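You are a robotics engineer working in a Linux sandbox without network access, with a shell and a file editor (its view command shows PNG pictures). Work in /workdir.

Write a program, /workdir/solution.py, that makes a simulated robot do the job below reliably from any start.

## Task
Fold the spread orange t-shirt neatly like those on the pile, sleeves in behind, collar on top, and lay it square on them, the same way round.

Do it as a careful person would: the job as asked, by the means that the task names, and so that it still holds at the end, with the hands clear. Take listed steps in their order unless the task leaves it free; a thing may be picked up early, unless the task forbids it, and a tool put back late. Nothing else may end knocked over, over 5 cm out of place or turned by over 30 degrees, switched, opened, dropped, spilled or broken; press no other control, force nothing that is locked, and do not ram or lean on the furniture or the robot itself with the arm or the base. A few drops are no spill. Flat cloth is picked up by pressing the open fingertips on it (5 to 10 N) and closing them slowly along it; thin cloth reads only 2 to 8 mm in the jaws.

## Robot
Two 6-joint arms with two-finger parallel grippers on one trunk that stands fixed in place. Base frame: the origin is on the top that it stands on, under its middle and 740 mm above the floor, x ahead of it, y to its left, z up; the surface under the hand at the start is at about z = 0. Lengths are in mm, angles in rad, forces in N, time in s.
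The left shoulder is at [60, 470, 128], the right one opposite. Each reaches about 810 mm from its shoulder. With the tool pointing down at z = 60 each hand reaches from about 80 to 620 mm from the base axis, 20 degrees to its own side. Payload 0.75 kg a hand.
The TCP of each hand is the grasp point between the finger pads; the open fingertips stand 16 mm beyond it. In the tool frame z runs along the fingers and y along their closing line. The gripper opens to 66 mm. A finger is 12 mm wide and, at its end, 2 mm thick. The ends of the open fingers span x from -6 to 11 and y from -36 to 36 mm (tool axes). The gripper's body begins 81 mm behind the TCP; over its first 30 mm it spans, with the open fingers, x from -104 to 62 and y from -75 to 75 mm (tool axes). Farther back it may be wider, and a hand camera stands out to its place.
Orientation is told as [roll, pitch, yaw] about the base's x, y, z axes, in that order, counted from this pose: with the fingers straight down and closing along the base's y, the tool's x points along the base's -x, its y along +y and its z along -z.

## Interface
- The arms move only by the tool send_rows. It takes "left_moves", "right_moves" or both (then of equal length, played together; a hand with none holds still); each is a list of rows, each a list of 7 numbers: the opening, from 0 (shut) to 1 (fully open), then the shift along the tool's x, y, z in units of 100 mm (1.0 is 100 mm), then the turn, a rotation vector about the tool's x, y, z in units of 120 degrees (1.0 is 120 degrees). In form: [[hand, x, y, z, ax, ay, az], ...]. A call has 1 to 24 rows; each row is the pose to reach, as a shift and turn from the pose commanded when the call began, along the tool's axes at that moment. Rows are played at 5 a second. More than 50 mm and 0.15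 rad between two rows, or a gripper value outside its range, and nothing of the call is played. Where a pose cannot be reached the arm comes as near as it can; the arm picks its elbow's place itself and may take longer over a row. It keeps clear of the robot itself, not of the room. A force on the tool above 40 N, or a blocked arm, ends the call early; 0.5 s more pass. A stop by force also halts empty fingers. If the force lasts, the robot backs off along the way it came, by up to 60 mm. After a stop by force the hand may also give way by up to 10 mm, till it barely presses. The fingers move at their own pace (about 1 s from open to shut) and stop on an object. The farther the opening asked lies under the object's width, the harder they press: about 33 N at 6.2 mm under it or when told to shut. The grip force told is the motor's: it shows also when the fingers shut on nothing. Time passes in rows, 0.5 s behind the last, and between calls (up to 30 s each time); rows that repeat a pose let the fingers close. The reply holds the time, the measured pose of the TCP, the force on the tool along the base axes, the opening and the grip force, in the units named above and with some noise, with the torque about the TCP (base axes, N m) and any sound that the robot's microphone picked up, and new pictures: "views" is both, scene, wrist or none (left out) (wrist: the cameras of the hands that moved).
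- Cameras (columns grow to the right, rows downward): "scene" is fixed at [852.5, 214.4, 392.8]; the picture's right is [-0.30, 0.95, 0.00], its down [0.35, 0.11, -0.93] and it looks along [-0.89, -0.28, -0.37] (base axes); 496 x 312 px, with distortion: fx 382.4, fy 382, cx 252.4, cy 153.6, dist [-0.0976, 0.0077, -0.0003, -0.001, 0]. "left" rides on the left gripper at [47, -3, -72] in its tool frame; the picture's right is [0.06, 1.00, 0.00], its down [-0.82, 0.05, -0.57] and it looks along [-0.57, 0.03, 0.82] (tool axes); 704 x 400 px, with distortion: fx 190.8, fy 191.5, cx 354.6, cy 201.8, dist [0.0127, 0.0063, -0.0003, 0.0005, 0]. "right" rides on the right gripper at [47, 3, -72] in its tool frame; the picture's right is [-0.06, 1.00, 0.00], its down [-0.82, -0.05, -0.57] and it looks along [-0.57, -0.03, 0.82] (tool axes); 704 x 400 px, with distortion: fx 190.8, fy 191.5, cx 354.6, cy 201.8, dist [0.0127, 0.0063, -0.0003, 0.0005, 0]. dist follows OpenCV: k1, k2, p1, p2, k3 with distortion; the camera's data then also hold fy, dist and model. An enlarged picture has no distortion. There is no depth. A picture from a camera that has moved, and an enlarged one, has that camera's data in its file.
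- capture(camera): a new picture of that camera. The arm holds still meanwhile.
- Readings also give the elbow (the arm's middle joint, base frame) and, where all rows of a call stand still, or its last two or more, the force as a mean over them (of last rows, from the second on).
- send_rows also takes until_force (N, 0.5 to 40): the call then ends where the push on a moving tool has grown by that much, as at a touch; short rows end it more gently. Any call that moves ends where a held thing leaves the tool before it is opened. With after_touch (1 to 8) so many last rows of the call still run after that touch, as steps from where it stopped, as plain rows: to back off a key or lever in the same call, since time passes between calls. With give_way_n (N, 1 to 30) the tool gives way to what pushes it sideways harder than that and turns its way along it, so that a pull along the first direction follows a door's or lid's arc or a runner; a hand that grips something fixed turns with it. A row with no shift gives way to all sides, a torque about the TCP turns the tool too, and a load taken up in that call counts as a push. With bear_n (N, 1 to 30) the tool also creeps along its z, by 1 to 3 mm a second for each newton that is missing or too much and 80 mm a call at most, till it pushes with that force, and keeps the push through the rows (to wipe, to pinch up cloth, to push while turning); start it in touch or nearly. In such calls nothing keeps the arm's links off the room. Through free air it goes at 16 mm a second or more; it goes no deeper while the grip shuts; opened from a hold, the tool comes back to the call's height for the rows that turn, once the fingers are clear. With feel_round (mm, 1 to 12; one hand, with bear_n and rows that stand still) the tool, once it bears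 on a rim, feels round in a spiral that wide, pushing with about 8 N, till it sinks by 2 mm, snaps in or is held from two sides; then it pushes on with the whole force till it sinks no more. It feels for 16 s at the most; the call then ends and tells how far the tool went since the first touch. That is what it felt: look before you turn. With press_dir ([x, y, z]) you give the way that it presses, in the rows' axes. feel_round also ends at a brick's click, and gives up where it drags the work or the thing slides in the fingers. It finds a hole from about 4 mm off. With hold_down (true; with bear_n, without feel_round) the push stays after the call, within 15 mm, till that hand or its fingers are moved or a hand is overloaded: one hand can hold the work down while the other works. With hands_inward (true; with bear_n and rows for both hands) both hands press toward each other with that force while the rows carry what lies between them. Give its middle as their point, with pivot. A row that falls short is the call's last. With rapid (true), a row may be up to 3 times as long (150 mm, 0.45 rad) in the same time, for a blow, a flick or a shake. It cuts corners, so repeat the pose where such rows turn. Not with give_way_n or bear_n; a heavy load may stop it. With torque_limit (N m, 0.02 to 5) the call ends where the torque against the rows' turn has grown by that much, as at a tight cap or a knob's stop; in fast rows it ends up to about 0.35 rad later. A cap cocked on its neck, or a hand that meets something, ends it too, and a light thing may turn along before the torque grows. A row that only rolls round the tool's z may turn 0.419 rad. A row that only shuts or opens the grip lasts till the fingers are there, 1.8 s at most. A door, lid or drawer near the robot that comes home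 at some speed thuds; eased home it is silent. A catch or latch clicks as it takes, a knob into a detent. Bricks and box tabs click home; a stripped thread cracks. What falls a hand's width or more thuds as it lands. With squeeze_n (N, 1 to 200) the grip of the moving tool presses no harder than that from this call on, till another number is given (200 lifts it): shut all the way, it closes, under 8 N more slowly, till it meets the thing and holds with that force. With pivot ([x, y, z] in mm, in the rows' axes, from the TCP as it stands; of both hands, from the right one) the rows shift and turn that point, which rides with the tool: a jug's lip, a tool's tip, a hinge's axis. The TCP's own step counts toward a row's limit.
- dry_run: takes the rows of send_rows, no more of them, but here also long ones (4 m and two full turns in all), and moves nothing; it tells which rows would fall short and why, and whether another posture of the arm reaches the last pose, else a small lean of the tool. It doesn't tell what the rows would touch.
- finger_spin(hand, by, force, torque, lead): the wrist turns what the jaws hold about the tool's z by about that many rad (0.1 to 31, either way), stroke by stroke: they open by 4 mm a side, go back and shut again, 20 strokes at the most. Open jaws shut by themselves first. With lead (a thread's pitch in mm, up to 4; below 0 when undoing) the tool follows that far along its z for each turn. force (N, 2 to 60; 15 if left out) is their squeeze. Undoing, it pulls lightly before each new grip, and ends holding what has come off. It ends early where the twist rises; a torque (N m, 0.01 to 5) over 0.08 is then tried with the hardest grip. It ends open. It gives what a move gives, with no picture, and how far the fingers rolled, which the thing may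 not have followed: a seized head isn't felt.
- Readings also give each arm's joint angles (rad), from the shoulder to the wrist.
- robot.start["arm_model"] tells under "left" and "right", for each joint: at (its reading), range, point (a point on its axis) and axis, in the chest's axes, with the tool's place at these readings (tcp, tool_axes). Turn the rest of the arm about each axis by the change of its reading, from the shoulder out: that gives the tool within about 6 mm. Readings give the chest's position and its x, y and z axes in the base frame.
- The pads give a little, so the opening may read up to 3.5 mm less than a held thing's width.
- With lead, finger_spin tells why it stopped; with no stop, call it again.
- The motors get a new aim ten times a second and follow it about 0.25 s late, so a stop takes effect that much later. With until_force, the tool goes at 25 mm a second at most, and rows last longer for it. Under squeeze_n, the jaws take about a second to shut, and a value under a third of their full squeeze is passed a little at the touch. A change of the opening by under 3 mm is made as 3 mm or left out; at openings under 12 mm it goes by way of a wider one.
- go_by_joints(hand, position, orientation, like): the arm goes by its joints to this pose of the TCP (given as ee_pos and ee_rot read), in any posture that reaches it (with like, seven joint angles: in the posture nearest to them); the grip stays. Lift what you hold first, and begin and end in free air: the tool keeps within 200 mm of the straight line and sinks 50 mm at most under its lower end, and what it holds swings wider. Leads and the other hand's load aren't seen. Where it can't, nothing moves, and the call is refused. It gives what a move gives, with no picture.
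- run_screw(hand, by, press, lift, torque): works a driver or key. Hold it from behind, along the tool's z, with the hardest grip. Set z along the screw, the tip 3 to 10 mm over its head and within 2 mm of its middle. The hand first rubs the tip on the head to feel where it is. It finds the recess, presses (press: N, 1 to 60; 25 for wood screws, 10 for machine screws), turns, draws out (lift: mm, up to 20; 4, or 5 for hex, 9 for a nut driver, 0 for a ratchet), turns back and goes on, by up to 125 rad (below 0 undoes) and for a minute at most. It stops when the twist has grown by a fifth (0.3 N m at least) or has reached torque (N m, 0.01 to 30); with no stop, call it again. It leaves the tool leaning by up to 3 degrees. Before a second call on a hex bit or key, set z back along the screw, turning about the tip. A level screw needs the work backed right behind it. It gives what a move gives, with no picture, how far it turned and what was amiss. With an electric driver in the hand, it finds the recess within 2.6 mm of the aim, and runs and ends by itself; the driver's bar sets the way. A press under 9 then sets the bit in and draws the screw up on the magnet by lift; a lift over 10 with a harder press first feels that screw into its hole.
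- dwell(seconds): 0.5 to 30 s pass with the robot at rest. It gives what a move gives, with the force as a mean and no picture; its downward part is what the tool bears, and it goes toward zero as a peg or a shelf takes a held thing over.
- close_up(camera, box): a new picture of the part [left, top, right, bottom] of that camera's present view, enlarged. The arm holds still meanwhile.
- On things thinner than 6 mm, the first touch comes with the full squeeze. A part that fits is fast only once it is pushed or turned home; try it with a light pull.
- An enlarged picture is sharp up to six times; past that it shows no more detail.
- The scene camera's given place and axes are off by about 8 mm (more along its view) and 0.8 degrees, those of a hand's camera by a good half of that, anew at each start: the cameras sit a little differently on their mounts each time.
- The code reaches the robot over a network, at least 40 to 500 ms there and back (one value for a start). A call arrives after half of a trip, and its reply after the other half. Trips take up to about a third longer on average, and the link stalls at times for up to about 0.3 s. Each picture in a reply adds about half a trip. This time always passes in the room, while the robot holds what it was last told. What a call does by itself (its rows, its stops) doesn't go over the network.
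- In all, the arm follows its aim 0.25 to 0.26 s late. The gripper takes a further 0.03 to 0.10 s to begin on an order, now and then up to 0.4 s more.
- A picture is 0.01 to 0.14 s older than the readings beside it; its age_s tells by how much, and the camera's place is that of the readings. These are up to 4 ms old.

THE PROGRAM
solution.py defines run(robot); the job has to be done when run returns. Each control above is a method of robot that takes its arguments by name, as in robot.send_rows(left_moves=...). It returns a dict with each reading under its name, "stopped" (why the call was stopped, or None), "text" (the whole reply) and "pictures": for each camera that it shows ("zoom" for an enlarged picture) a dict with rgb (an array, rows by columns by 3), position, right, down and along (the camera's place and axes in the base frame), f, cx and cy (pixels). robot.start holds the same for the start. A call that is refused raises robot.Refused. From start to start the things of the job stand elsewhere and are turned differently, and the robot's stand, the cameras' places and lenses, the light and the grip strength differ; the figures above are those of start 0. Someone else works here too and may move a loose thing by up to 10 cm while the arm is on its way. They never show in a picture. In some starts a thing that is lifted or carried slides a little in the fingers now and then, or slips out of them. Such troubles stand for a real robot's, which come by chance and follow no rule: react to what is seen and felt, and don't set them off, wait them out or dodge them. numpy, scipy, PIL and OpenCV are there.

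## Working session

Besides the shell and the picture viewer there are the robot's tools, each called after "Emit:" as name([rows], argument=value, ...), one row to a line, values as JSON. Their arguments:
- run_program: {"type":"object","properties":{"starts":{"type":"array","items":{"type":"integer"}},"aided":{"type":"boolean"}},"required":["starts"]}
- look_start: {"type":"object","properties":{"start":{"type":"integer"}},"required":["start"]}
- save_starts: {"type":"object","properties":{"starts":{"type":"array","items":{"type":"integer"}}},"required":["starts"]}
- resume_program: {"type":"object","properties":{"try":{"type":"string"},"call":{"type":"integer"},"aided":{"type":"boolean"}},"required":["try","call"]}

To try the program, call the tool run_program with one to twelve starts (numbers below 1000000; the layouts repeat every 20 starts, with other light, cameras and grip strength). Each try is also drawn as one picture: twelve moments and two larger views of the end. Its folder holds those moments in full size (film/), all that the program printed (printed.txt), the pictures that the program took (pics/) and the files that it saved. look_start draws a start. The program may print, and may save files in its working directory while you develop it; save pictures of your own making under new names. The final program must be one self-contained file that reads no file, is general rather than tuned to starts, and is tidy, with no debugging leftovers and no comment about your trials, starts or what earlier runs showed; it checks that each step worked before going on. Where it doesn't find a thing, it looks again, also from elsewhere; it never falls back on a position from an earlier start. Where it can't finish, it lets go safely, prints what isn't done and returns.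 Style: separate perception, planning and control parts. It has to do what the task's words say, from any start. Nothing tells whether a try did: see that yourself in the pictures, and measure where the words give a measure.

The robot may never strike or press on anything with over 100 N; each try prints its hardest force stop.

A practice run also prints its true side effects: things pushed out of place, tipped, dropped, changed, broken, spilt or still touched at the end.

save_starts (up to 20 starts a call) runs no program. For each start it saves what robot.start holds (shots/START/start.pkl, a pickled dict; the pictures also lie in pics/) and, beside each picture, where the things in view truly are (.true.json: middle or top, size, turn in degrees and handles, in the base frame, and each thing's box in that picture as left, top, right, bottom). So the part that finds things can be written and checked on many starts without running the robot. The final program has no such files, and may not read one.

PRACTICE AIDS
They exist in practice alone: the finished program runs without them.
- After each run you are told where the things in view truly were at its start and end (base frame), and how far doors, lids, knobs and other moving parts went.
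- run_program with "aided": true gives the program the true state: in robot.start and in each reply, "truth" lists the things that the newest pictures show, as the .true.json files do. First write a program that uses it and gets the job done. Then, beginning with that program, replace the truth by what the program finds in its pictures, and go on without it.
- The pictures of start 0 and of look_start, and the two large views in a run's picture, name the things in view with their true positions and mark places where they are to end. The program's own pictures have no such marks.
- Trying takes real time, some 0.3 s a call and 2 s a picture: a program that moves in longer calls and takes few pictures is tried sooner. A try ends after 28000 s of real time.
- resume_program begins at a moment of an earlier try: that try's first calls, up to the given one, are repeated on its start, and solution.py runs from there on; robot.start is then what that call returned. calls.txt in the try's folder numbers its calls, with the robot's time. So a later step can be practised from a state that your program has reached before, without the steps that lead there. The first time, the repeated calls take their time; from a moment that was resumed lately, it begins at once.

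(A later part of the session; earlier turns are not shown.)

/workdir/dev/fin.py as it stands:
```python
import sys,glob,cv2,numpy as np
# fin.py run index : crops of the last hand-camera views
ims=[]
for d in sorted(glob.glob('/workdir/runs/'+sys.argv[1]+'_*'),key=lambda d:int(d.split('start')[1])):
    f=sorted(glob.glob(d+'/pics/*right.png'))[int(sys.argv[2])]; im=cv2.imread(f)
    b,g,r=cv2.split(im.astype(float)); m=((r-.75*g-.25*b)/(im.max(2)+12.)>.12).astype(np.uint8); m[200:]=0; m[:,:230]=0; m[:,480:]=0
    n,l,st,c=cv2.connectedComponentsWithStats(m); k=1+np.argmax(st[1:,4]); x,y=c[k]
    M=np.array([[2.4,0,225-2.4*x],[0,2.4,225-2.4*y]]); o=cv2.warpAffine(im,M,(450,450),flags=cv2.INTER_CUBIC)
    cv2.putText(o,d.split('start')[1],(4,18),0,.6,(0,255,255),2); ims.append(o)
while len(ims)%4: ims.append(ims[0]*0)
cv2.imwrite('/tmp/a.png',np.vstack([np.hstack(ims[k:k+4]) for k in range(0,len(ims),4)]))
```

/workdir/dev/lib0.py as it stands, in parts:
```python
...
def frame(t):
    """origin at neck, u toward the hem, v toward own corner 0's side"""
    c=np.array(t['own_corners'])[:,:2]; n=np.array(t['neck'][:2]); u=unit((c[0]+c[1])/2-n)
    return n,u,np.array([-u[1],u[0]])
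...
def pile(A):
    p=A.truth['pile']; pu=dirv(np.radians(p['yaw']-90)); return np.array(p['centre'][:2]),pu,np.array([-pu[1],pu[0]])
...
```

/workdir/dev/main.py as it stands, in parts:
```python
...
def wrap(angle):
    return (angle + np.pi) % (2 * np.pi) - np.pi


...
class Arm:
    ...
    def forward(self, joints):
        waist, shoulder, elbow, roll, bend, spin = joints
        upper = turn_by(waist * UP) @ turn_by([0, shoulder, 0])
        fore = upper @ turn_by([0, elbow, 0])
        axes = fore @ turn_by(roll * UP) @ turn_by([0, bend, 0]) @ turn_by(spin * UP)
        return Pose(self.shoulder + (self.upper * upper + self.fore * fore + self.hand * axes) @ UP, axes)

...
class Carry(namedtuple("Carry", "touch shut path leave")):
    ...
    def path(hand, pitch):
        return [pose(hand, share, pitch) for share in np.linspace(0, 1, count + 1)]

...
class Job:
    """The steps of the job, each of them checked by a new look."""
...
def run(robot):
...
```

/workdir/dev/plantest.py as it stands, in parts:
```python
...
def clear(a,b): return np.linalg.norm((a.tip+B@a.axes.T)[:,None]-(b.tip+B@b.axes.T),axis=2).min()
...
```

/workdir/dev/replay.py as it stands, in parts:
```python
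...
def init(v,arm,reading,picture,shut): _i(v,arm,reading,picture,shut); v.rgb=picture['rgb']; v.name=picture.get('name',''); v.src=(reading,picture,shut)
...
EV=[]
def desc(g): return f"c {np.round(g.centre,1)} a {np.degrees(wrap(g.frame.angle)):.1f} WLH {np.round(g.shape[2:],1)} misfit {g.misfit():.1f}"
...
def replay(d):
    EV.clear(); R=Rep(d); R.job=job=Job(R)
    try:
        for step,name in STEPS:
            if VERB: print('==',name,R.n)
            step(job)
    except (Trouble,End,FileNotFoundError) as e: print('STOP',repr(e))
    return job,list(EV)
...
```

View /tmp/fin069.png

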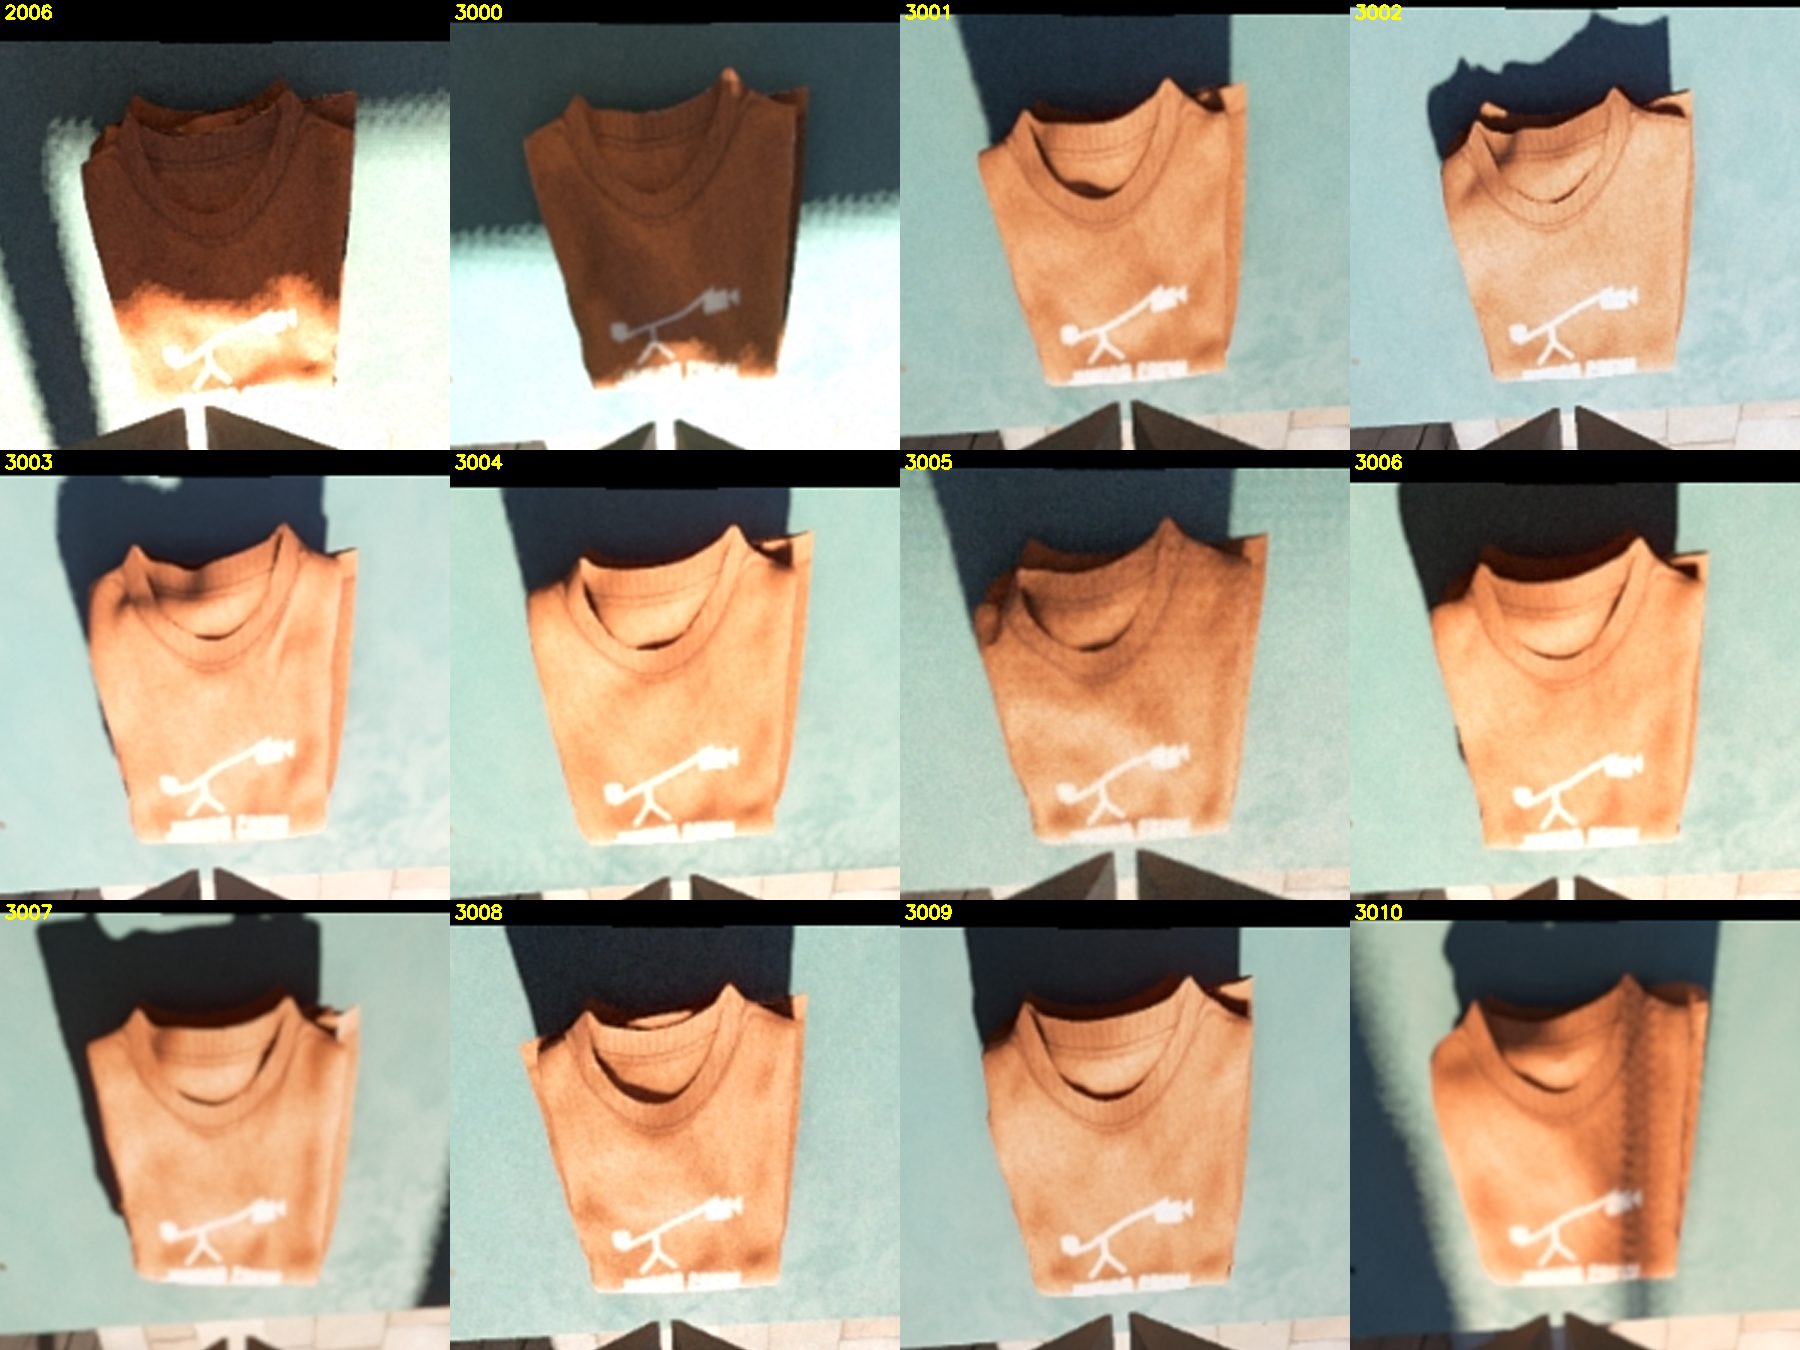

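View /workdir/runs/069_start3003/film.png

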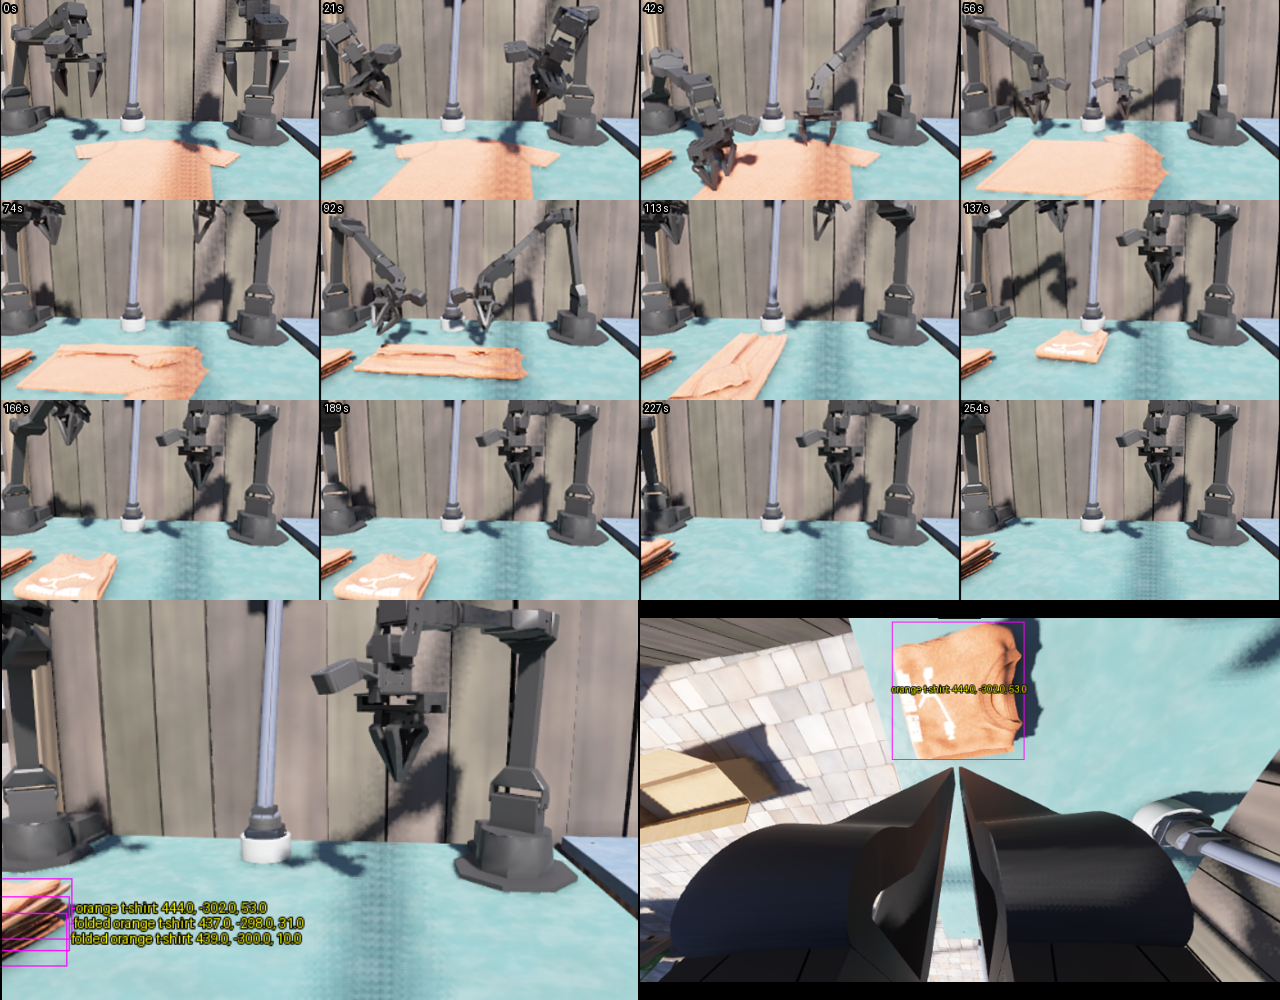

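```bash
cd /workdir; cat dev/replay.py; cut -c1-160 runs/069_start3003/calls.txt | sed -n 50,75p
```

```text
"""replay a finished try's pictures through dev/main.py"""
import sys; sys.path.insert(0,'/workdir/dev')
from off import *
class End(Exception): pass
class Rep:
    class Refused(Exception): pass
    def __init__(s,d):
        s.d='/workdir/runs/'+d; n=int(d.split('start')[1]); f=f'/workdir/shots/{n}/start.pkl'
        s.start=st=pickle.load(open(f if os.path.exists(f) else '/workdir/shots/0/start.pkl','rb')); s.s=dict(st); s.mount={}
        for h in SIDE:
            A=Rotation.from_euler('xyz',st[h+'_ee_rot']).as_matrix()@FINGERS_DOWN; t=st[h+'_ee_pos']+16*A[:,2]; p=st['pictures'][h]
            s.mount[h]=(A.T@(p['position']-t),A.T@AX(p))
        s.nums=sorted({os.path.basename(f)[:3] for f in glob.glob(s.d+'/pics/*.png')})[1:]; s.n=0
    def send_rows(s,**k):
        s.s=dict(s.s,stopped=None,text='',pictures={}); s.n+=1
        if 'views' in k:
            if not s.nums: raise End
            s.cur=s.nums.pop(0)
        for h in SIDE:
            if h+'_moves' not in k: continue
            r=np.array(k[h+'_moves'][-1]); s.s[h+'_finger_gap']=r[0]*66 if r[0]>0 else 6
            if 'views' in k:
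                p=pic(f'{s.d}/pics/{s.cur}_{h}.png'); A=AX(p)@s.mount[h][1].T; t=p['position']-A@s.mount[h][0]; s.s['pictures'][h]=p; p['name']=s.cur+'_'+h
            else: t,A=s.job.arms[h].forward(s.job.hands.joints[h])
            s.s[h+'_ee_pos']=t-16*A[:,2]; s.s[h+'_ee_rot']=Rotation.from_matrix(A@FINGERS_DOWN).as_euler('xyz')
        return s.s
_i=View.__init__
def init(v,arm,reading,picture,shut): _i(v,arm,reading,picture,shut); v.rgb=picture['rgb']; v.name=picture.get('name',''); v.src=(reading,picture,shut)
View.__init__=init
EV=[]
def desc(g): return f"c {np.round(g.centre,1)} a {np.degrees(wrap(g.frame.angle)):.1f} WLH {np.round(g.shape[2:],1)} misfit {g.misfit():.1f}"
def wrapf(name,show):
    f=getattr(main,name)
    def g(*a,**k):
        r=f(*a,**k); EV.append((name,a,r))
        if VERB: print(name,[v.name for v in a[0]][-2:],show(r))
        return r
    setattr(main,name,g)
VERB=True
wrapf('measure',desc); wrapf('still_there',str)
def replay(d):
    EV.clear(); R=Rep(d); R.job=job=Job(R)
    try:
        for step,name in STEPS:
            if VERB: print('==',name,R.n)
            step(job)
    except (Trouble,End,FileNotFoundError) as e: print('STOP',repr(e))
    return job,list(EV)
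if __name__=='__main__':
    for d in sys.argv[1:]:
        job,ev=replay(d); pickle.dump(ev,open(f'/tmp/ev_{d}.pkl','wb'))
50 154.4 s send_rows
51 157.8 s send_rows
52 159.1 s send_rows
53 162.0 s send_rows
54 166.1 s send_rows
55 170.0 s send_rows
56 174.2 s send_rows
57 178.3 s send_rows
58 181.2 s send_rows
59 185.3 s send_rows
60 189.3 s send_rows
61 193.4 s send_rows
62 197.3 s send_rows
63 198.9 s send_rows
64 202.3 s send_rows
65 204.1 s send_rows
66 205.7 s send_rows
67 209.9 s send_rows
68 212.5 s send_rows
69 215.3 s send_rows
70 219.5 s send_rows
71 223.2 s send_rows
72 224.8 s send_rows
73 226.0 s send_rows
74 227.2 s send_rows
75 228.8 s send_rows
```

Emit:
run_program(starts=[3011,3012,3013,3014,3015,3016,3017,3018,3019,47120,58226,913401])

```text
start 3011: the program ran to its end; ended at 241 s after 86 calls; force stops 0; side effects: none; picture: runs/070_start3011/film.png
truly, at the start (base frame, mm): orange t-shirt middle [345.0, 103.0, 2.0], its own corners (two of the hem, then the upper outer ends) [[572.0, 276.0, 2.0], [581.0, -57.0, 2.0], [237.0, -153.0, 3.0], [223.0, 352.0, 3.0]], the middle of its top edge [142.0, 97.0, 2.0], 100% lying open; folded orange t-shirt middle [437.0, -297.0, 31.0], turned 91.0 degrees; folded orange t-shirt middle [439.0, -300.0, 10.0], turned 89.0 degrees
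truly, at the end (base frame, mm): orange t-shirt middle [448.0, -297.0, 53.0], its own corners (two of the hem, then the upper outer ends) [[344.0, -338.0, 49.0], [347.0, -277.0, 57.0], [433.0, -330.0, 54.0], [447.0, -291.0, 46.0]], the middle of its top edge [346.0, -305.0, 58.0], 27% lying open; folded orange t-shirt middle [437.0, -297.0, 31.0], turned 91.0 degrees; folded orange t-shirt middle [439.0, -300.0, 10.0], turned 89.0 degrees
The shirt lies folded on the pile.

start 3012: the program ran to its end; ended at 212 s after 85 calls; force stops 0; side effects: none; picture: runs/070_start3012/film.png
truly, at the start (base frame, mm): orange t-shirt middle [365.0, 117.0, 2.0], its own corners (two of the hem, then the upper outer ends) [[605.0, 271.0, 2.0], [587.0, -61.0, 2.0], [237.0, -129.0, 3.0], [263.0, 375.0, 3.0]], the middle of its top edge [162.0, 128.0, 2.0], 100% lying open; folded orange t-shirt middle [437.0, -297.0, 31.0], turned 91.0 degrees; folded orange t-shirt middle [439.0, -300.0, 10.0], turned 89.0 degrees
truly, at the end (base frame, mm): orange t-shirt middle [448.0, -295.0, 54.0], its own corners (two of the hem, then the upper outer ends) [[346.0, -323.0, 47.0], [345.0, -254.0, 53.0], [428.0, -328.0, 57.0], [465.0, -318.0, 46.0]], the middle of its top edge [344.0, -291.0, 52.0], 27% lying open; folded orange t-shirt middle [437.0, -297.0, 31.0], turned 91.0 degrees
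The shirt lies folded on the pile.

start 3013: the program ran to its end; ended at 249 s after 86 calls; force stops 0; side effects: none; picture: runs/070_start3013/film.png
truly, at the start (base frame, mm): orange t-shirt middle [332.0, 110.0, 2.0], its own corners (two of the hem, then the upper outer ends) [[551.0, 292.0, 2.0], [575.0, -40.0, 2.0], [235.0, -150.0, 3.0], [199.0, 353.0, 3.0]], the middle of its top edge [130.0, 95.0, 2.0], 100% lying open; folded orange t-shirt middle [437.0, -297.0, 31.0], turned 91.0 degrees; folded orange t-shirt middle [439.0, -300.0, 10.0], turned 89.0 degrees
truly, at the end (base frame, mm): orange t-shirt middle [448.0, -300.0, 54.0], its own corners (two of the hem, then the upper outer ends) [[344.0, -328.0, 49.0], [342.0, -252.0, 52.0], [437.0, -321.0, 58.0], [451.0, -271.0, 47.0]], the middle of its top edge [345.0, -299.0, 53.0], 27% lying open; folded orange t-shirt middle [437.0, -297.0, 31.0], turned 91.0 degrees; folded orange t-shirt middle [439.0, -300.0, 10.0], turned 89.0 degrees
The shirt lies folded on the pile.

start 3014: the program ran to its end; ended at 251 s after 90 calls; force stops 0; side effects: none; picture: runs/070_start3014/film.png
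truly, at the start (base frame, mm): orange t-shirt middle [367.0, 160.0, 2.0], its own corners (two of the hem, then the upper outer ends) [[615.0, 300.0, 2.0], [579.0, -31.0, 2.0], [225.0, -79.0, 3.0], [281.0, 423.0, 3.0]], the middle of its top edge [165.0, 182.0, 2.0], 100% lying open; folded orange t-shirt middle [437.0, -297.0, 31.0], turned 91.0 degrees; folded orange t-shirt middle [439.0, -300.0, 10.0], turned 89.0 degrees
truly, at the end (base frame, mm): orange t-shirt middle [448.0, -300.0, 53.0], its own corners (two of the hem, then the upper outer ends) [[345.0, -335.0, 55.0], [342.0, -255.0, 51.0], [435.0, -335.0, 55.0], [447.0, -315.0, 46.0]], the middle of its top edge [346.0, -301.0, 58.0], 27% lying open; folded orange t-shirt middle [437.0, -298.0, 31.0], turned 91.0 degrees; folded orange t-shirt middle [439.0, -300.0, 10.0], turned 89.0 degrees
The shirt lies folded on the pile.

start 3015: the program ran to its end; ended at 241 s after 86 calls; force stops 0; side effects: none; picture: runs/070_start3015/film.png
truly, at the start (base frame, mm): orange t-shirt middle [353.0, 155.0, 2.0], its own corners (two of the hem, then the upper outer ends) [[564.0, 347.0, 2.0], [602.0, 17.0, 2.0], [268.0, -109.0, 3.0], [210.0, 393.0, 3.0]], the middle of its top edge [151.0, 132.0, 2.0], 100% lying open; folded orange t-shirt middle [437.0, -297.0, 31.0], turned 91.0 degrees; folded orange t-shirt middle [439.0, -300.0, 10.0], turned 89.0 degrees
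truly, at the end (base frame, mm): orange t-shirt middle [446.0, -298.0, 54.0], its own corners (two of the hem, then the upper outer ends) [[353.0, -325.0, 43.0], [339.0, -260.0, 52.0], [430.0, -335.0, 57.0], [445.0, -287.0, 46.0]], the middle of its top edge [349.0, -305.0, 43.0], 26% lying open; folded orange t-shirt middle [437.0, -298.0, 31.0], turned 91.0 degrees; folded orange t-shirt middle [439.0, -300.0, 10.0], turned 89.0 degrees
The shirt lies folded on the pile.

start 3016: the program ran to its end; ended at 221 s after 85 calls; force stops 0; side effects: none; picture: runs/070_start3016/film.png
truly, at the start (base frame, mm): orange t-shirt middle [352.0, 106.0, 2.0], its own corners (two of the hem, then the upper outer ends) [[584.0, 272.0, 2.0], [583.0, -61.0, 2.0], [237.0, -146.0, 3.0], [237.0, 359.0, 3.0]], the middle of its top edge [149.0, 106.0, 2.0], 100% lying open; folded orange t-shirt middle [437.0, -297.0, 31.0], turned 91.0 degrees; folded orange t-shirt middle [439.0, -300.0, 10.0], turned 89.0 degrees
truly, at the end (base frame, mm): orange t-shirt middle [445.0, -303.0, 53.0], its own corners (two of the hem, then the upper outer ends) [[341.0, -348.0, 58.0], [343.0, -254.0, 56.0], [426.0, -334.0, 59.0], [458.0, -318.0, 47.0]], the middle of its top edge [345.0, -307.0, 59.0], 28% lying open; folded orange t-shirt middle [437.0, -301.0, 31.0], turned 91.0 degrees; folded orange t-shirt middle [439.0, -301.0, 10.0], turned 89.0 degrees
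The shirt lies folded on the pile.

start 3017: the program ran to its end; ended at 218 s after 85 calls; force stops 0; side effects: none; picture: runs/070_start3017/film.png
truly, at the start (base frame, mm): orange t-shirt middle [362.0, 118.0, 2.0], its own corners (two of the hem, then the upper outer ends) [[609.0, 259.0, 2.0], [575.0, -72.0, 2.0], [222.0, -122.0, 3.0], [274.0, 380.0, 3.0]], the middle of its top edge [160.0, 138.0, 2.0], 100% lying open; folded orange t-shirt middle [437.0, -297.0, 31.0], turned 91.0 degrees; folded orange t-shirt middle [439.0, -300.0, 10.0], turned 89.0 degrees
truly, at the end (base frame, mm): orange t-shirt middle [446.0, -298.0, 52.0], its own corners (two of the hem, then the upper outer ends) [[346.0, -337.0, 56.0], [339.0, -259.0, 52.0], [429.0, -333.0, 53.0], [446.0, -298.0, 46.0]], the middle of its top edge [343.0, -298.0, 57.0], 28% lying open; folded orange t-shirt middle [437.0, -297.0, 31.0], turned 91.0 degrees
The shirt lies folded on the pile.

start 3018: the program ran to its end; ended at 241 s after 86 calls; force stops 0; side effects: none; picture: runs/070_start3018/film.png
truly, at the start (base frame, mm): orange t-shirt middle [374.0, 144.0, 2.0], its own corners (two of the hem, then the upper outer ends) [[609.0, 306.0, 2.0], [602.0, -27.0, 2.0], [254.0, -106.0, 3.0], [264.0, 399.0, 3.0]], the middle of its top edge [171.0, 148.0, 2.0], 100% lying open; folded orange t-shirt middle [437.0, -297.0, 31.0], turned 91.0 degrees; folded orange t-shirt middle [439.0, -300.0, 10.0], turned 89.0 degrees
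truly, at the end (base frame, mm): orange t-shirt middle [445.0, -294.0, 53.0], its own corners (two of the hem, then the upper outer ends) [[347.0, -344.0, 46.0], [335.0, -264.0, 55.0], [431.0, -321.0, 50.0], [425.0, -262.0, 48.0]], the middle of its top edge [347.0, -306.0, 56.0], 27% lying open; folded orange t-shirt middle [437.0, -297.0, 31.0], turned 91.0 degrees; folded orange t-shirt middle [439.0, -300.0, 10.0], turned 89.0 degrees
The shirt lies folded on the pile.

start 3019: the program ran to its end; ended at 218 s after 86 calls; force stops 0; side effects: none; picture: runs/070_start3019/film.png
truly, at the start (base frame, mm): orange t-shirt middle [363.0, 143.0, 2.0], its own corners (two of the hem, then the upper outer ends) [[578.0, 331.0, 2.0], [609.0, -1.0, 2.0], [272.0, -118.0, 3.0], [225.0, 384.0, 3.0]], the middle of its top edge [161.0, 125.0, 2.0], 100% lying open; folded orange t-shirt middle [437.0, -297.0, 31.0], turned 91.0 degrees; folded orange t-shirt middle [439.0, -300.0, 10.0], turned 89.0 degrees
truly, at the end (base frame, mm): orange t-shirt middle [448.0, -298.0, 54.0], its own corners (two of the hem, then the upper outer ends) [[343.0, -328.0, 50.0], [343.0, -258.0, 53.0], [435.0, -322.0, 54.0], [452.0, -278.0, 46.0]], the middle of its top edge [349.0, -296.0, 57.0], 26% lying open; folded orange t-shirt middle [437.0, -297.0, 31.0], turned 91.0 degrees; folded orange t-shirt middle [439.0, -300.0, 10.0], turned 89.0 degrees
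The shirt lies folded on the pile.

start 47120: the program ran to its end; ended at 225 s after 85 calls; force stops 0; side effects: none; picture: runs/070_start47120/film.png
truly, at the start (base frame, mm): orange t-shirt middle [374.0, 69.0, 2.0], its own corners (two of the hem, then the upper outer ends) [[608.0, 232.0, 2.0], [603.0, -101.0, 2.0], [255.0, -181.0, 3.0], [263.0, 323.0, 3.0]], the middle of its top edge [171.0, 72.0, 2.0], 100% lying open; folded orange t-shirt middle [437.0, -347.0, 31.0], turned 91.0 degrees; folded orange t-shirt middle [439.0, -350.0, 10.0], turned 89.0 degrees
truly, at the end (base frame, mm): orange t-shirt middle [443.0, -350.0, 54.0], its own corners (two of the hem, then the upper outer ends) [[346.0, -389.0, 46.0], [343.0, -317.0, 52.0], [429.0, -365.0, 57.0], [454.0, -372.0, 48.0]], the middle of its top edge [341.0, -353.0, 51.0], 26% lying open; folded orange t-shirt middle [437.0, -350.0, 31.0], turned 91.0 degrees; folded orange t-shirt middle [439.0, -350.0, 10.0], turned 89.0 degrees
The shirt lies folded on the pile.

start 58226: the program ran to its end; ended at 238 s after 85 calls; force stops 0; side effects: none; picture: runs/070_start58226/film.png
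truly, at the start (base frame, mm): orange t-shirt middle [390.0, 55.0, 2.0], its own corners (two of the hem, then the upper outer ends) [[623.0, 219.0, 2.0], [619.0, -114.0, 2.0], [272.0, -196.0, 3.0], [278.0, 309.0, 3.0]], the middle of its top edge [187.0, 58.0, 2.0], 100% lying open; folded orange t-shirt middle [437.0, -347.0, 31.0], turned 91.0 degrees; folded orange t-shirt middle [439.0, -350.0, 10.0], turned 89.0 degrees
truly, at the end (base frame, mm): orange t-shirt middle [446.0, -346.0, 53.0], its own corners (two of the hem, then the upper outer ends) [[342.0, -394.0, 47.0], [340.0, -323.0, 56.0], [436.0, -366.0, 51.0], [427.0, -300.0, 52.0]], the middle of its top edge [345.0, -355.0, 55.0], 27% lying open; folded orange t-shirt middle [437.0, -347.0, 31.0], turned 91.0 degrees; folded orange t-shirt middle [439.0, -350.0, 10.0], turned 89.0 degrees
The shirt lies folded on the pile.

start 913401: the program ran to its end; ended at 244 s after 85 calls; force stops 0; side effects: none; picture: runs/070_start913401/film.png
truly, at the start (base frame, mm): orange t-shirt middle [364.0, 116.0, 2.0], its own corners (two of the hem, then the upper outer ends) [[574.0, 309.0, 2.0], [613.0, -22.0, 2.0], [280.0, -147.0, 3.0], [220.0, 354.0, 3.0]], the middle of its top edge [163.0, 93.0, 2.0], 100% lying open; folded orange t-shirt middle [437.0, -297.0, 31.0], turned 91.0 degrees; folded orange t-shirt middle [439.0, -300.0, 10.0], turned 89.0 degrees
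truly, at the end (base frame, mm): orange t-shirt middle [449.0, -296.0, 52.0], its own corners (two of the hem, then the upper outer ends) [[344.0, -341.0, 55.0], [339.0, -254.0, 52.0], [431.0, -339.0, 54.0], [452.0, -302.0, 46.0]], the middle of its top edge [348.0, -296.0, 59.0], 28% lying open; folded orange t-shirt middle [437.0, -299.0, 31.0], turned 91.0 degrees
The shirt lies folded on the pile.
```

```bash
cd /workdir; python3 dev/fin.py 070 -2; cp /tmp/a.png /tmp/fin070.png; nproc; free -g; cd dev; cat > rep2.py <<'E'
import sys; sys.path.insert(0,'/workdir/dev')
import replay as R, numpy as np, glob, os
R.VERB=False
for d in sys.argv[1:]:
    job,ev=R.replay(d)
    ms=[e for e in ev if e[0]=='measure']
    pk=[e[2] for e in ms if e[2].shape.is_packet and e[2].shape.height<30]
    st=''.join('.' if e[2] else 'X' for e in ev if e[0]=='still_there')
    print(d,st,'| pile',np.round(job.pile.shape.size),'| packet',np.round(pk[-1].shape.size),'| end',R.desc(ms[-1][2]),'pile c',np.round(job.pile.centre),round(np.degrees(R.wrap(job.pile.frame.angle)),1),flush=True)
E
(ls ../runs | grep -E '^0(69|70)_' | OMP_NUM_THREADS=1 OPENBLAS_NUM_THREADS=1 timeout 560 xargs -P 2 -n 3 python3 rep2.py) 2>&1 | sort
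```

```text
2
               total        used        free      shared  buff/cache   available
Mem:               3           0           3           0           0           3
Swap:              0           0           0
069_start2006 ....... | pile [216. 180.] | packet [216. 180.] | end c [ 438.8 -349.3] a 2.4 WLH [212.5 222.4  52.5] misfit 11.0 pile c [ 432. -347.] 1.7
069_start3000 ....... | pile [203. 179.] | packet [209. 180.] | end c [ 436.8 -344.3] a 3.1 WLH [195.8 214.2  57.4] misfit 20.4 pile c [ 438. -347.] 2.0
069_start3001 ....... | pile [215. 178.] | packet [214. 180.] | end c [ 434.8 -290.8] a 5.8 WLH [191.7 209.1  56.7] misfit 18.7 pile c [ 436. -293.] 2.2
069_start3002 ....... | pile [215. 178.] | packet [208. 183.] | end c [ 438.4 -293.4] a 3.4 WLH [190.7 206.8  56.2] misfit 17.6 pile c [ 438. -298.] 1.6
069_start3003 ......X | pile [219. 179.] | packet [215. 181.] | end c [ 433.4 -297.5] a 1.4 WLH [192.4 214.2  54.5] misfit 13.3 pile c [ 433. -297.] 1.9
069_start3004 ......X | pile [214. 181.] | packet [218. 181.] | end c [ 434.7 -296.6] a 2.7 WLH [202.6 214.2  55. ] misfit 12.9 pile c [ 433. -295.] 2.0
069_start3005 ....... | pile [218. 180.] | packet [214. 188.] | end c [ 432.2 -294.2] a 3.9 WLH [199.3 207.1  55.2] misfit 19.5 pile c [ 434. -297.] 1.7
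069_start3006 X.....X | pile [219. 180.] | packet [215. 187.] | end c [ 438.5 -347.9] a 2.6 WLH [198.8 212.3  54.7] misfit 18.8 pile c [ 433. -349.] 1.3
069_start3007 ....... | pile [213. 179.] | packet [214. 188.] | end c [ 440.9 -296. ] a 1.0 WLH [192.9 214.3  58.6] misfit 13.0 pile c [ 434. -299.] 1.9
069_start3008 X...... | pile [216. 180.] | packet [208. 185.] | end c [ 436.  -302.8] a 3.6 WLH [193.9 208.6  54.6] misfit 18.7 pile c [ 435. -303.] 1.5
069_start3009 .X..... | pile [220. 182.] | packet [220. 182.] | end c [ 445.7 -291. ] a 3.2 WLH [195.9 213.2  50.3] misfit 15.8 pile c [ 445. -292.] 2.3
069_start3010 ......X | pile [214. 177.] | packet [217. 184.] | end c [ 439.3 -300.7] a 3.0 WLH [195.1 213.1  57.8] misfit 15.9 pile c [ 439. -300.] 1.0
070_start3011 ....... | pile [213. 179.] | packet [213. 185.] | end c [ 432.7 -295.6] a 3.7 WLH [186.9 212.   55.4] misfit 14.9 pile c [ 430. -297.] 1.7
070_start3012 ....... | pile [216. 177.] | packet [210. 183.] | end c [ 442.1 -288.5] a -0.1 WLH [189.3 210.3  53.8] misfit 14.7 pile c [ 440. -295.] 2.3
070_start3013 ....... | pile [214. 178.] | packet [211. 182.] | end c [ 441.3 -295.8] a -1.8 WLH [189.8 209.7  56.2] misfit 15.7 pile c [ 438. -298.] 1.8
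070_start3014 ......X | pile [215. 179.] | packet [210. 184.] | end c [ 438.  -301.5] a 0.8 WLH [195.3 212.3  55.4] misfit 14.9 pile c [ 435. -300.] 1.4
070_start3015 ....... | pile [213. 179.] | packet [209. 183.] | end c [ 441.  -288.9] a 3.7 WLH [190.7 204.7  56.2] misfit 18.5 pile c [ 441. -291.] 2.7
070_start3016 ....... | pile [214. 180.] | packet [213. 189.] | end c [ 439.7 -300. ] a 2.9 WLH [195.5 211.6  55.2] misfit 12.6 pile c [ 438. -300.] 1.6
070_start3017 ....... | pile [217. 180.] | packet [213. 189.] | end c [ 437.4 -290.7] a 3.3 WLH [197.8 211.   53.3] misfit 17.2 pile c [ 436. -293.] 1.8
070_start3018 ....... | pile [216. 180.] | packet [210. 188.] | end c [ 431.8 -294.7] a 7.2 WLH [196.7 204.9  53.2] misfit 20.3 pile c [ 433. -299.] 1.7
070_start3019 ....... | pile [214. 177.] | packet [212. 178.] | end c [ 444.8 -300.2] a -0.8 WLH [182.7 211.5  55.9] misfit 14.6 pile c [ 440. -301.] 1.7
070_start47120 ....... | pile [216. 179.] | packet [213. 186.] | end c [ 441.2 -348.7] a 2.4 WLH [189.7 208.3  55.8] misfit 16.4 pile c [ 441. -347.] 1.9
070_start58226 ....... | pile [213. 179.] | packet [217. 188.] | end c [ 433.7 -348.2] a 4.0 WLH [194.8 212.6  55.6] misfit 11.8 pile c [ 431. -349.] 1.1
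070_start913401 ....... | pile [221. 180.] | packet [214. 188.] | end c [ 440.7 -289.7] a 1.8 WLH [196.  216.9  55. ] misfit 14.6 pile c [ 440. -293.] 2.2
```

View /tmp/fin070.png

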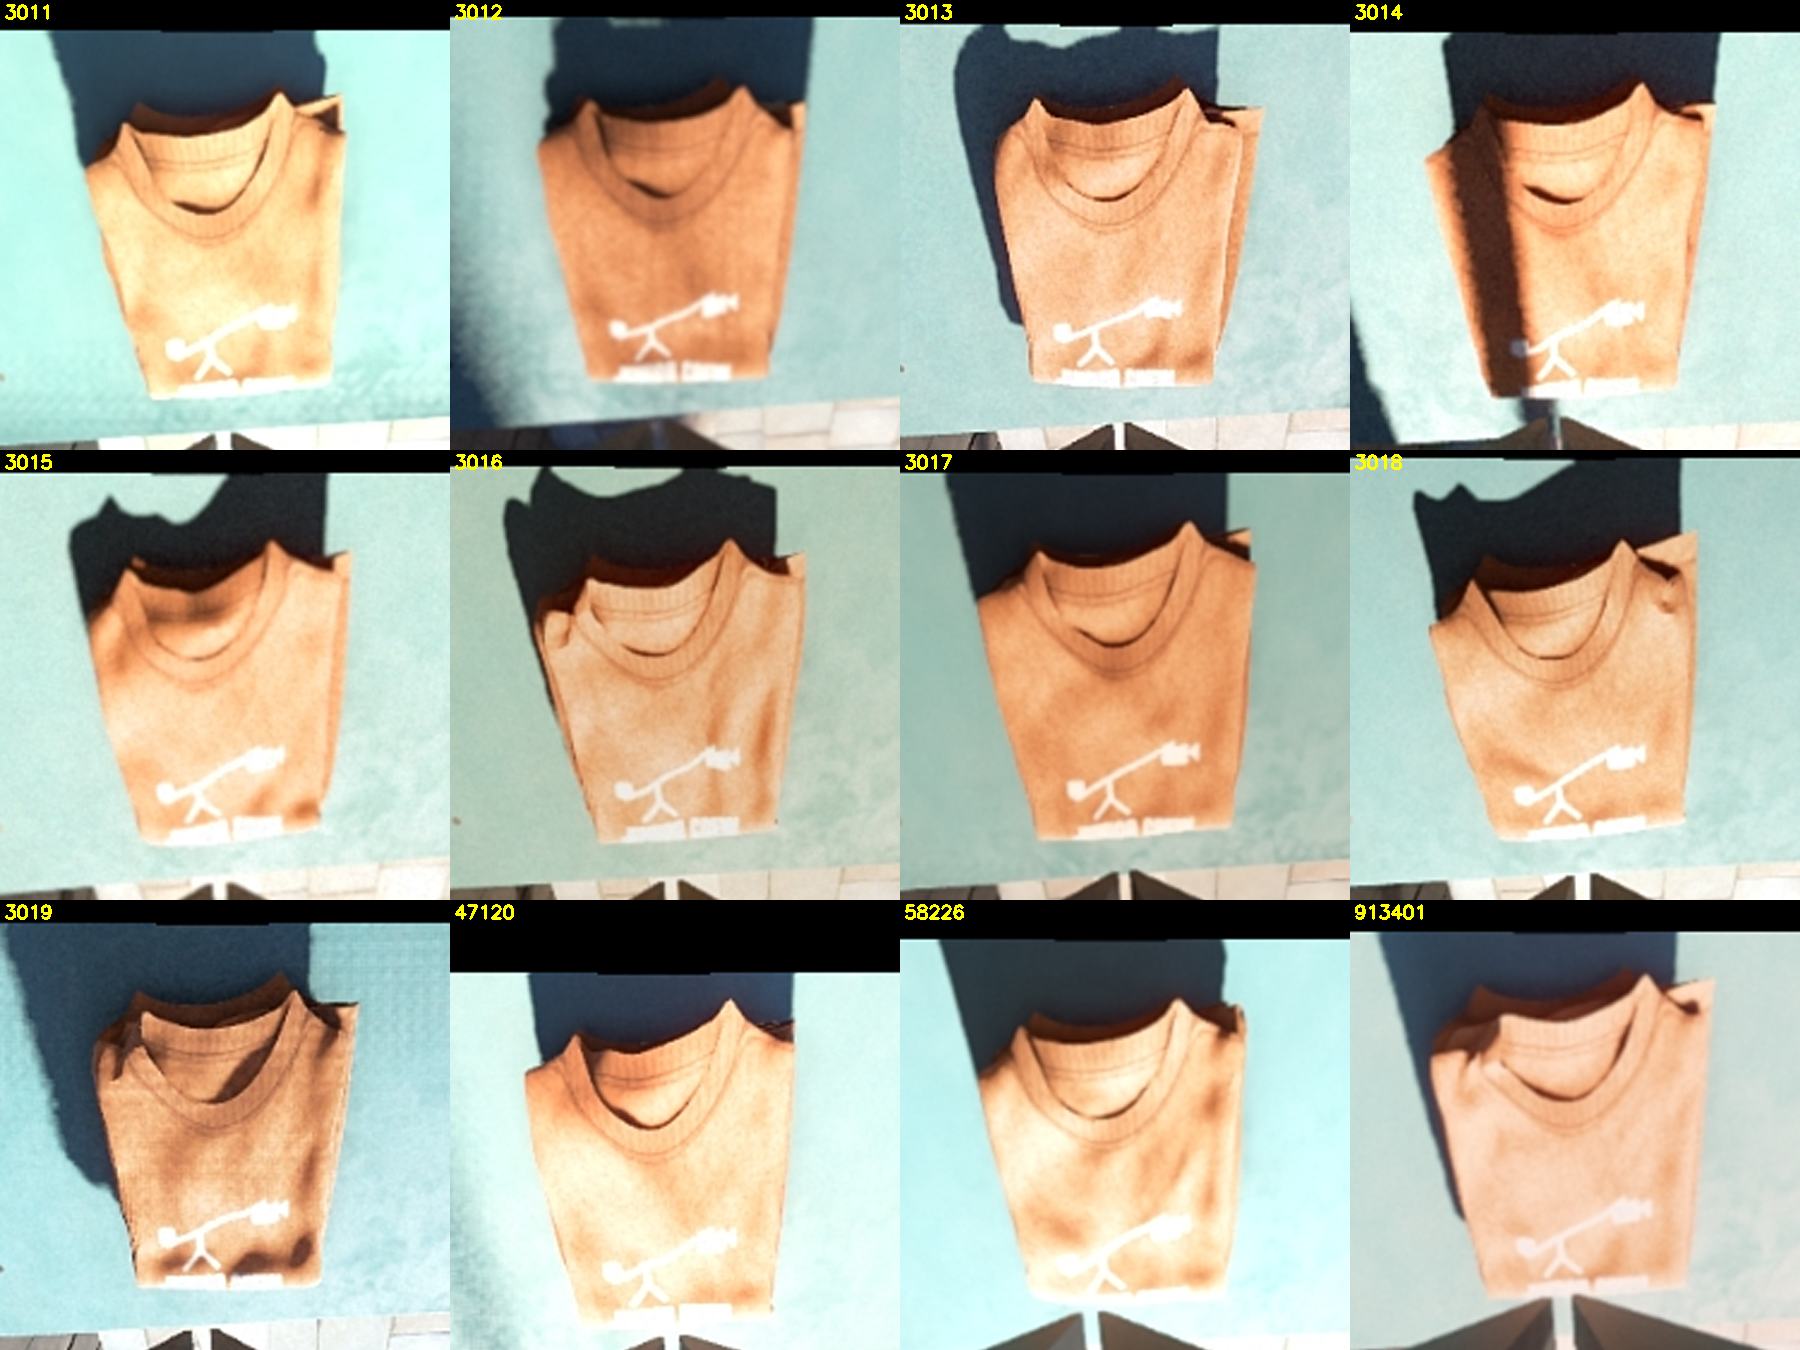

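```bash
cd /workdir/dev; cat > blank.py <<'E'
import sys; sys.path.insert(0,'/workdir/dev')
import replay as R, numpy as np, main, traceback
R.VERB=False
d='070_start3011'
mode=sys.argv[1]
for first in map(int,sys.argv[2:]):
    class B(R.Rep):
        k=0; last=None
        def send_rows(s,**kw):
            if 'views' in kw: s.k+=1
            if s.k<=first: return super().send_rows(**kw)
            v=kw.pop('views',None); r=super().send_rows(**kw)
            if v:
                for h in main.SIDE:
                    if h+'_moves' not in kw: continue
                    t,A=s.job.arms[h].forward(s.job.hands.joints[h]); p=dict(s.start['pictures'][h])
                    C=A@s.mount[h][1]; p.update(position=t+A@s.mount[h][0],right=C[:,0],down=C[:,1],along=C[:,2])
                    p['rgb']=np.zeros_like(p['rgb'])+np.array({'black':(0,0,0),'table':(150,200,200),'orange':(240,160,100)}[mode],np.uint8)
                    r['pictures'][h]=p
            return r
    b=B(d); init=main.Job.__init__
    def ji(j,robot): init(j,robot); robot.job=j
    main.Job.__init__=ji
    print(mode,first,end=' ')
    try: main.run(b)
    except Exception: traceback.print_exc(limit=-3)
    main.Job.__init__=init; R.EV.clear(); sys.stdout.flush()
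E
export OMP_NUM_THREADS=1 OPENBLAS_NUM_THREADS=1
(timeout 550 sh -c 'python3 blank.py black 0 2 7 8 10 14 24; python3 blank.py orange 0 8 10' > /tmp/b1.txt 2>&1 &
timeout 550 sh -c 'python3 blank.py table 0 2 7 8 10 14 24; python3 blank.py orange 2 24' > /tmp/b2.txt 2>&1; wait); cut -c1-170 /tmp/b1.txt /tmp/b2.txt
```

```text
black 0 Stopped: the spread shirt was not found. Not done: finding the shirt, finding the pile, folding the sides and sleeves in, folding the collar half on top, laying i
black 2 Stopped: the spread shirt was not found. Not done: finding the shirt, finding the pile, folding the sides and sleeves in, folding the collar half on top, laying i
black 7 Stopped: the pile was not found. Not done: finding the pile, folding the sides and sleeves in, folding the collar half on top, laying it square on the pile, patti
black 8 Stopped: the shirt was lost from sight. Not done: folding the sides and sleeves in, folding the collar half on top, laying it square on the pile, patting it flat.
black 10 Stopped: the shirt was lost from sight. Not done: folding the sides and sleeves in, folding the collar half on top, laying it square on the pile, patting it flat
black 14 Stopped: the shirt was lost from sight. Not done: folding the sides and sleeves in, folding the collar half on top, laying it square on the pile, patting it flat
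black 24 Stopped: the cloth is out of the arms' reach. Not done: laying it square on the pile, patting it flat.
orange 0 Stopped: the spread shirt was not found. Not done: finding the shirt, finding the pile, folding the sides and sleeves in, folding the collar half on top, laying 
orange 8 Stopped: the shirt was lost from sight. Not done: folding the sides and sleeves in, folding the collar half on top, laying it square on the pile, patting it flat
orange 10 Stopped: the shirt was lost from sight. Not done: folding the sides and sleeves in, folding the collar half on top, laying it square on the pile, patting it fla
table 0 Stopped: the spread shirt was not found. Not done: finding the shirt, finding the pile, folding the sides and sleeves in, folding the collar half on top, laying i
table 2 Stopped: the spread shirt was not found. Not done: finding the shirt, finding the pile, folding the sides and sleeves in, folding the collar half on top, laying i
table 7 Stopped: the pile was not found. Not done: finding the pile, folding the sides and sleeves in, folding the collar half on top, laying it square on the pile, patti
table 8 Stopped: no cloth is seen where it should lie. Not done: finding the pile, folding the sides and sleeves in, folding the collar half on top, laying it square on t
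table 10 Stopped: the shirt was lost from sight. Not done: folding the sides and sleeves in, folding the collar half on top, laying it square on the pile, patting it flat
table 14 Stopped: the shirt was lost from sight. Not done: folding the sides and sleeves in, folding the collar half on top, laying it square on the pile, patting it flat
table 24 Stopped: the shirt was lost from sight. Not done: laying it square on the pile, patting it flat.
orange 2 Stopped: the spread shirt was not found. Not done: finding the shirt, finding the pile, folding the sides and sleeves in, folding the collar half on top, laying 
orange 24 Stopped: the shirt was lost from sight. Not done: laying it square on the pile, patting it flat.
```

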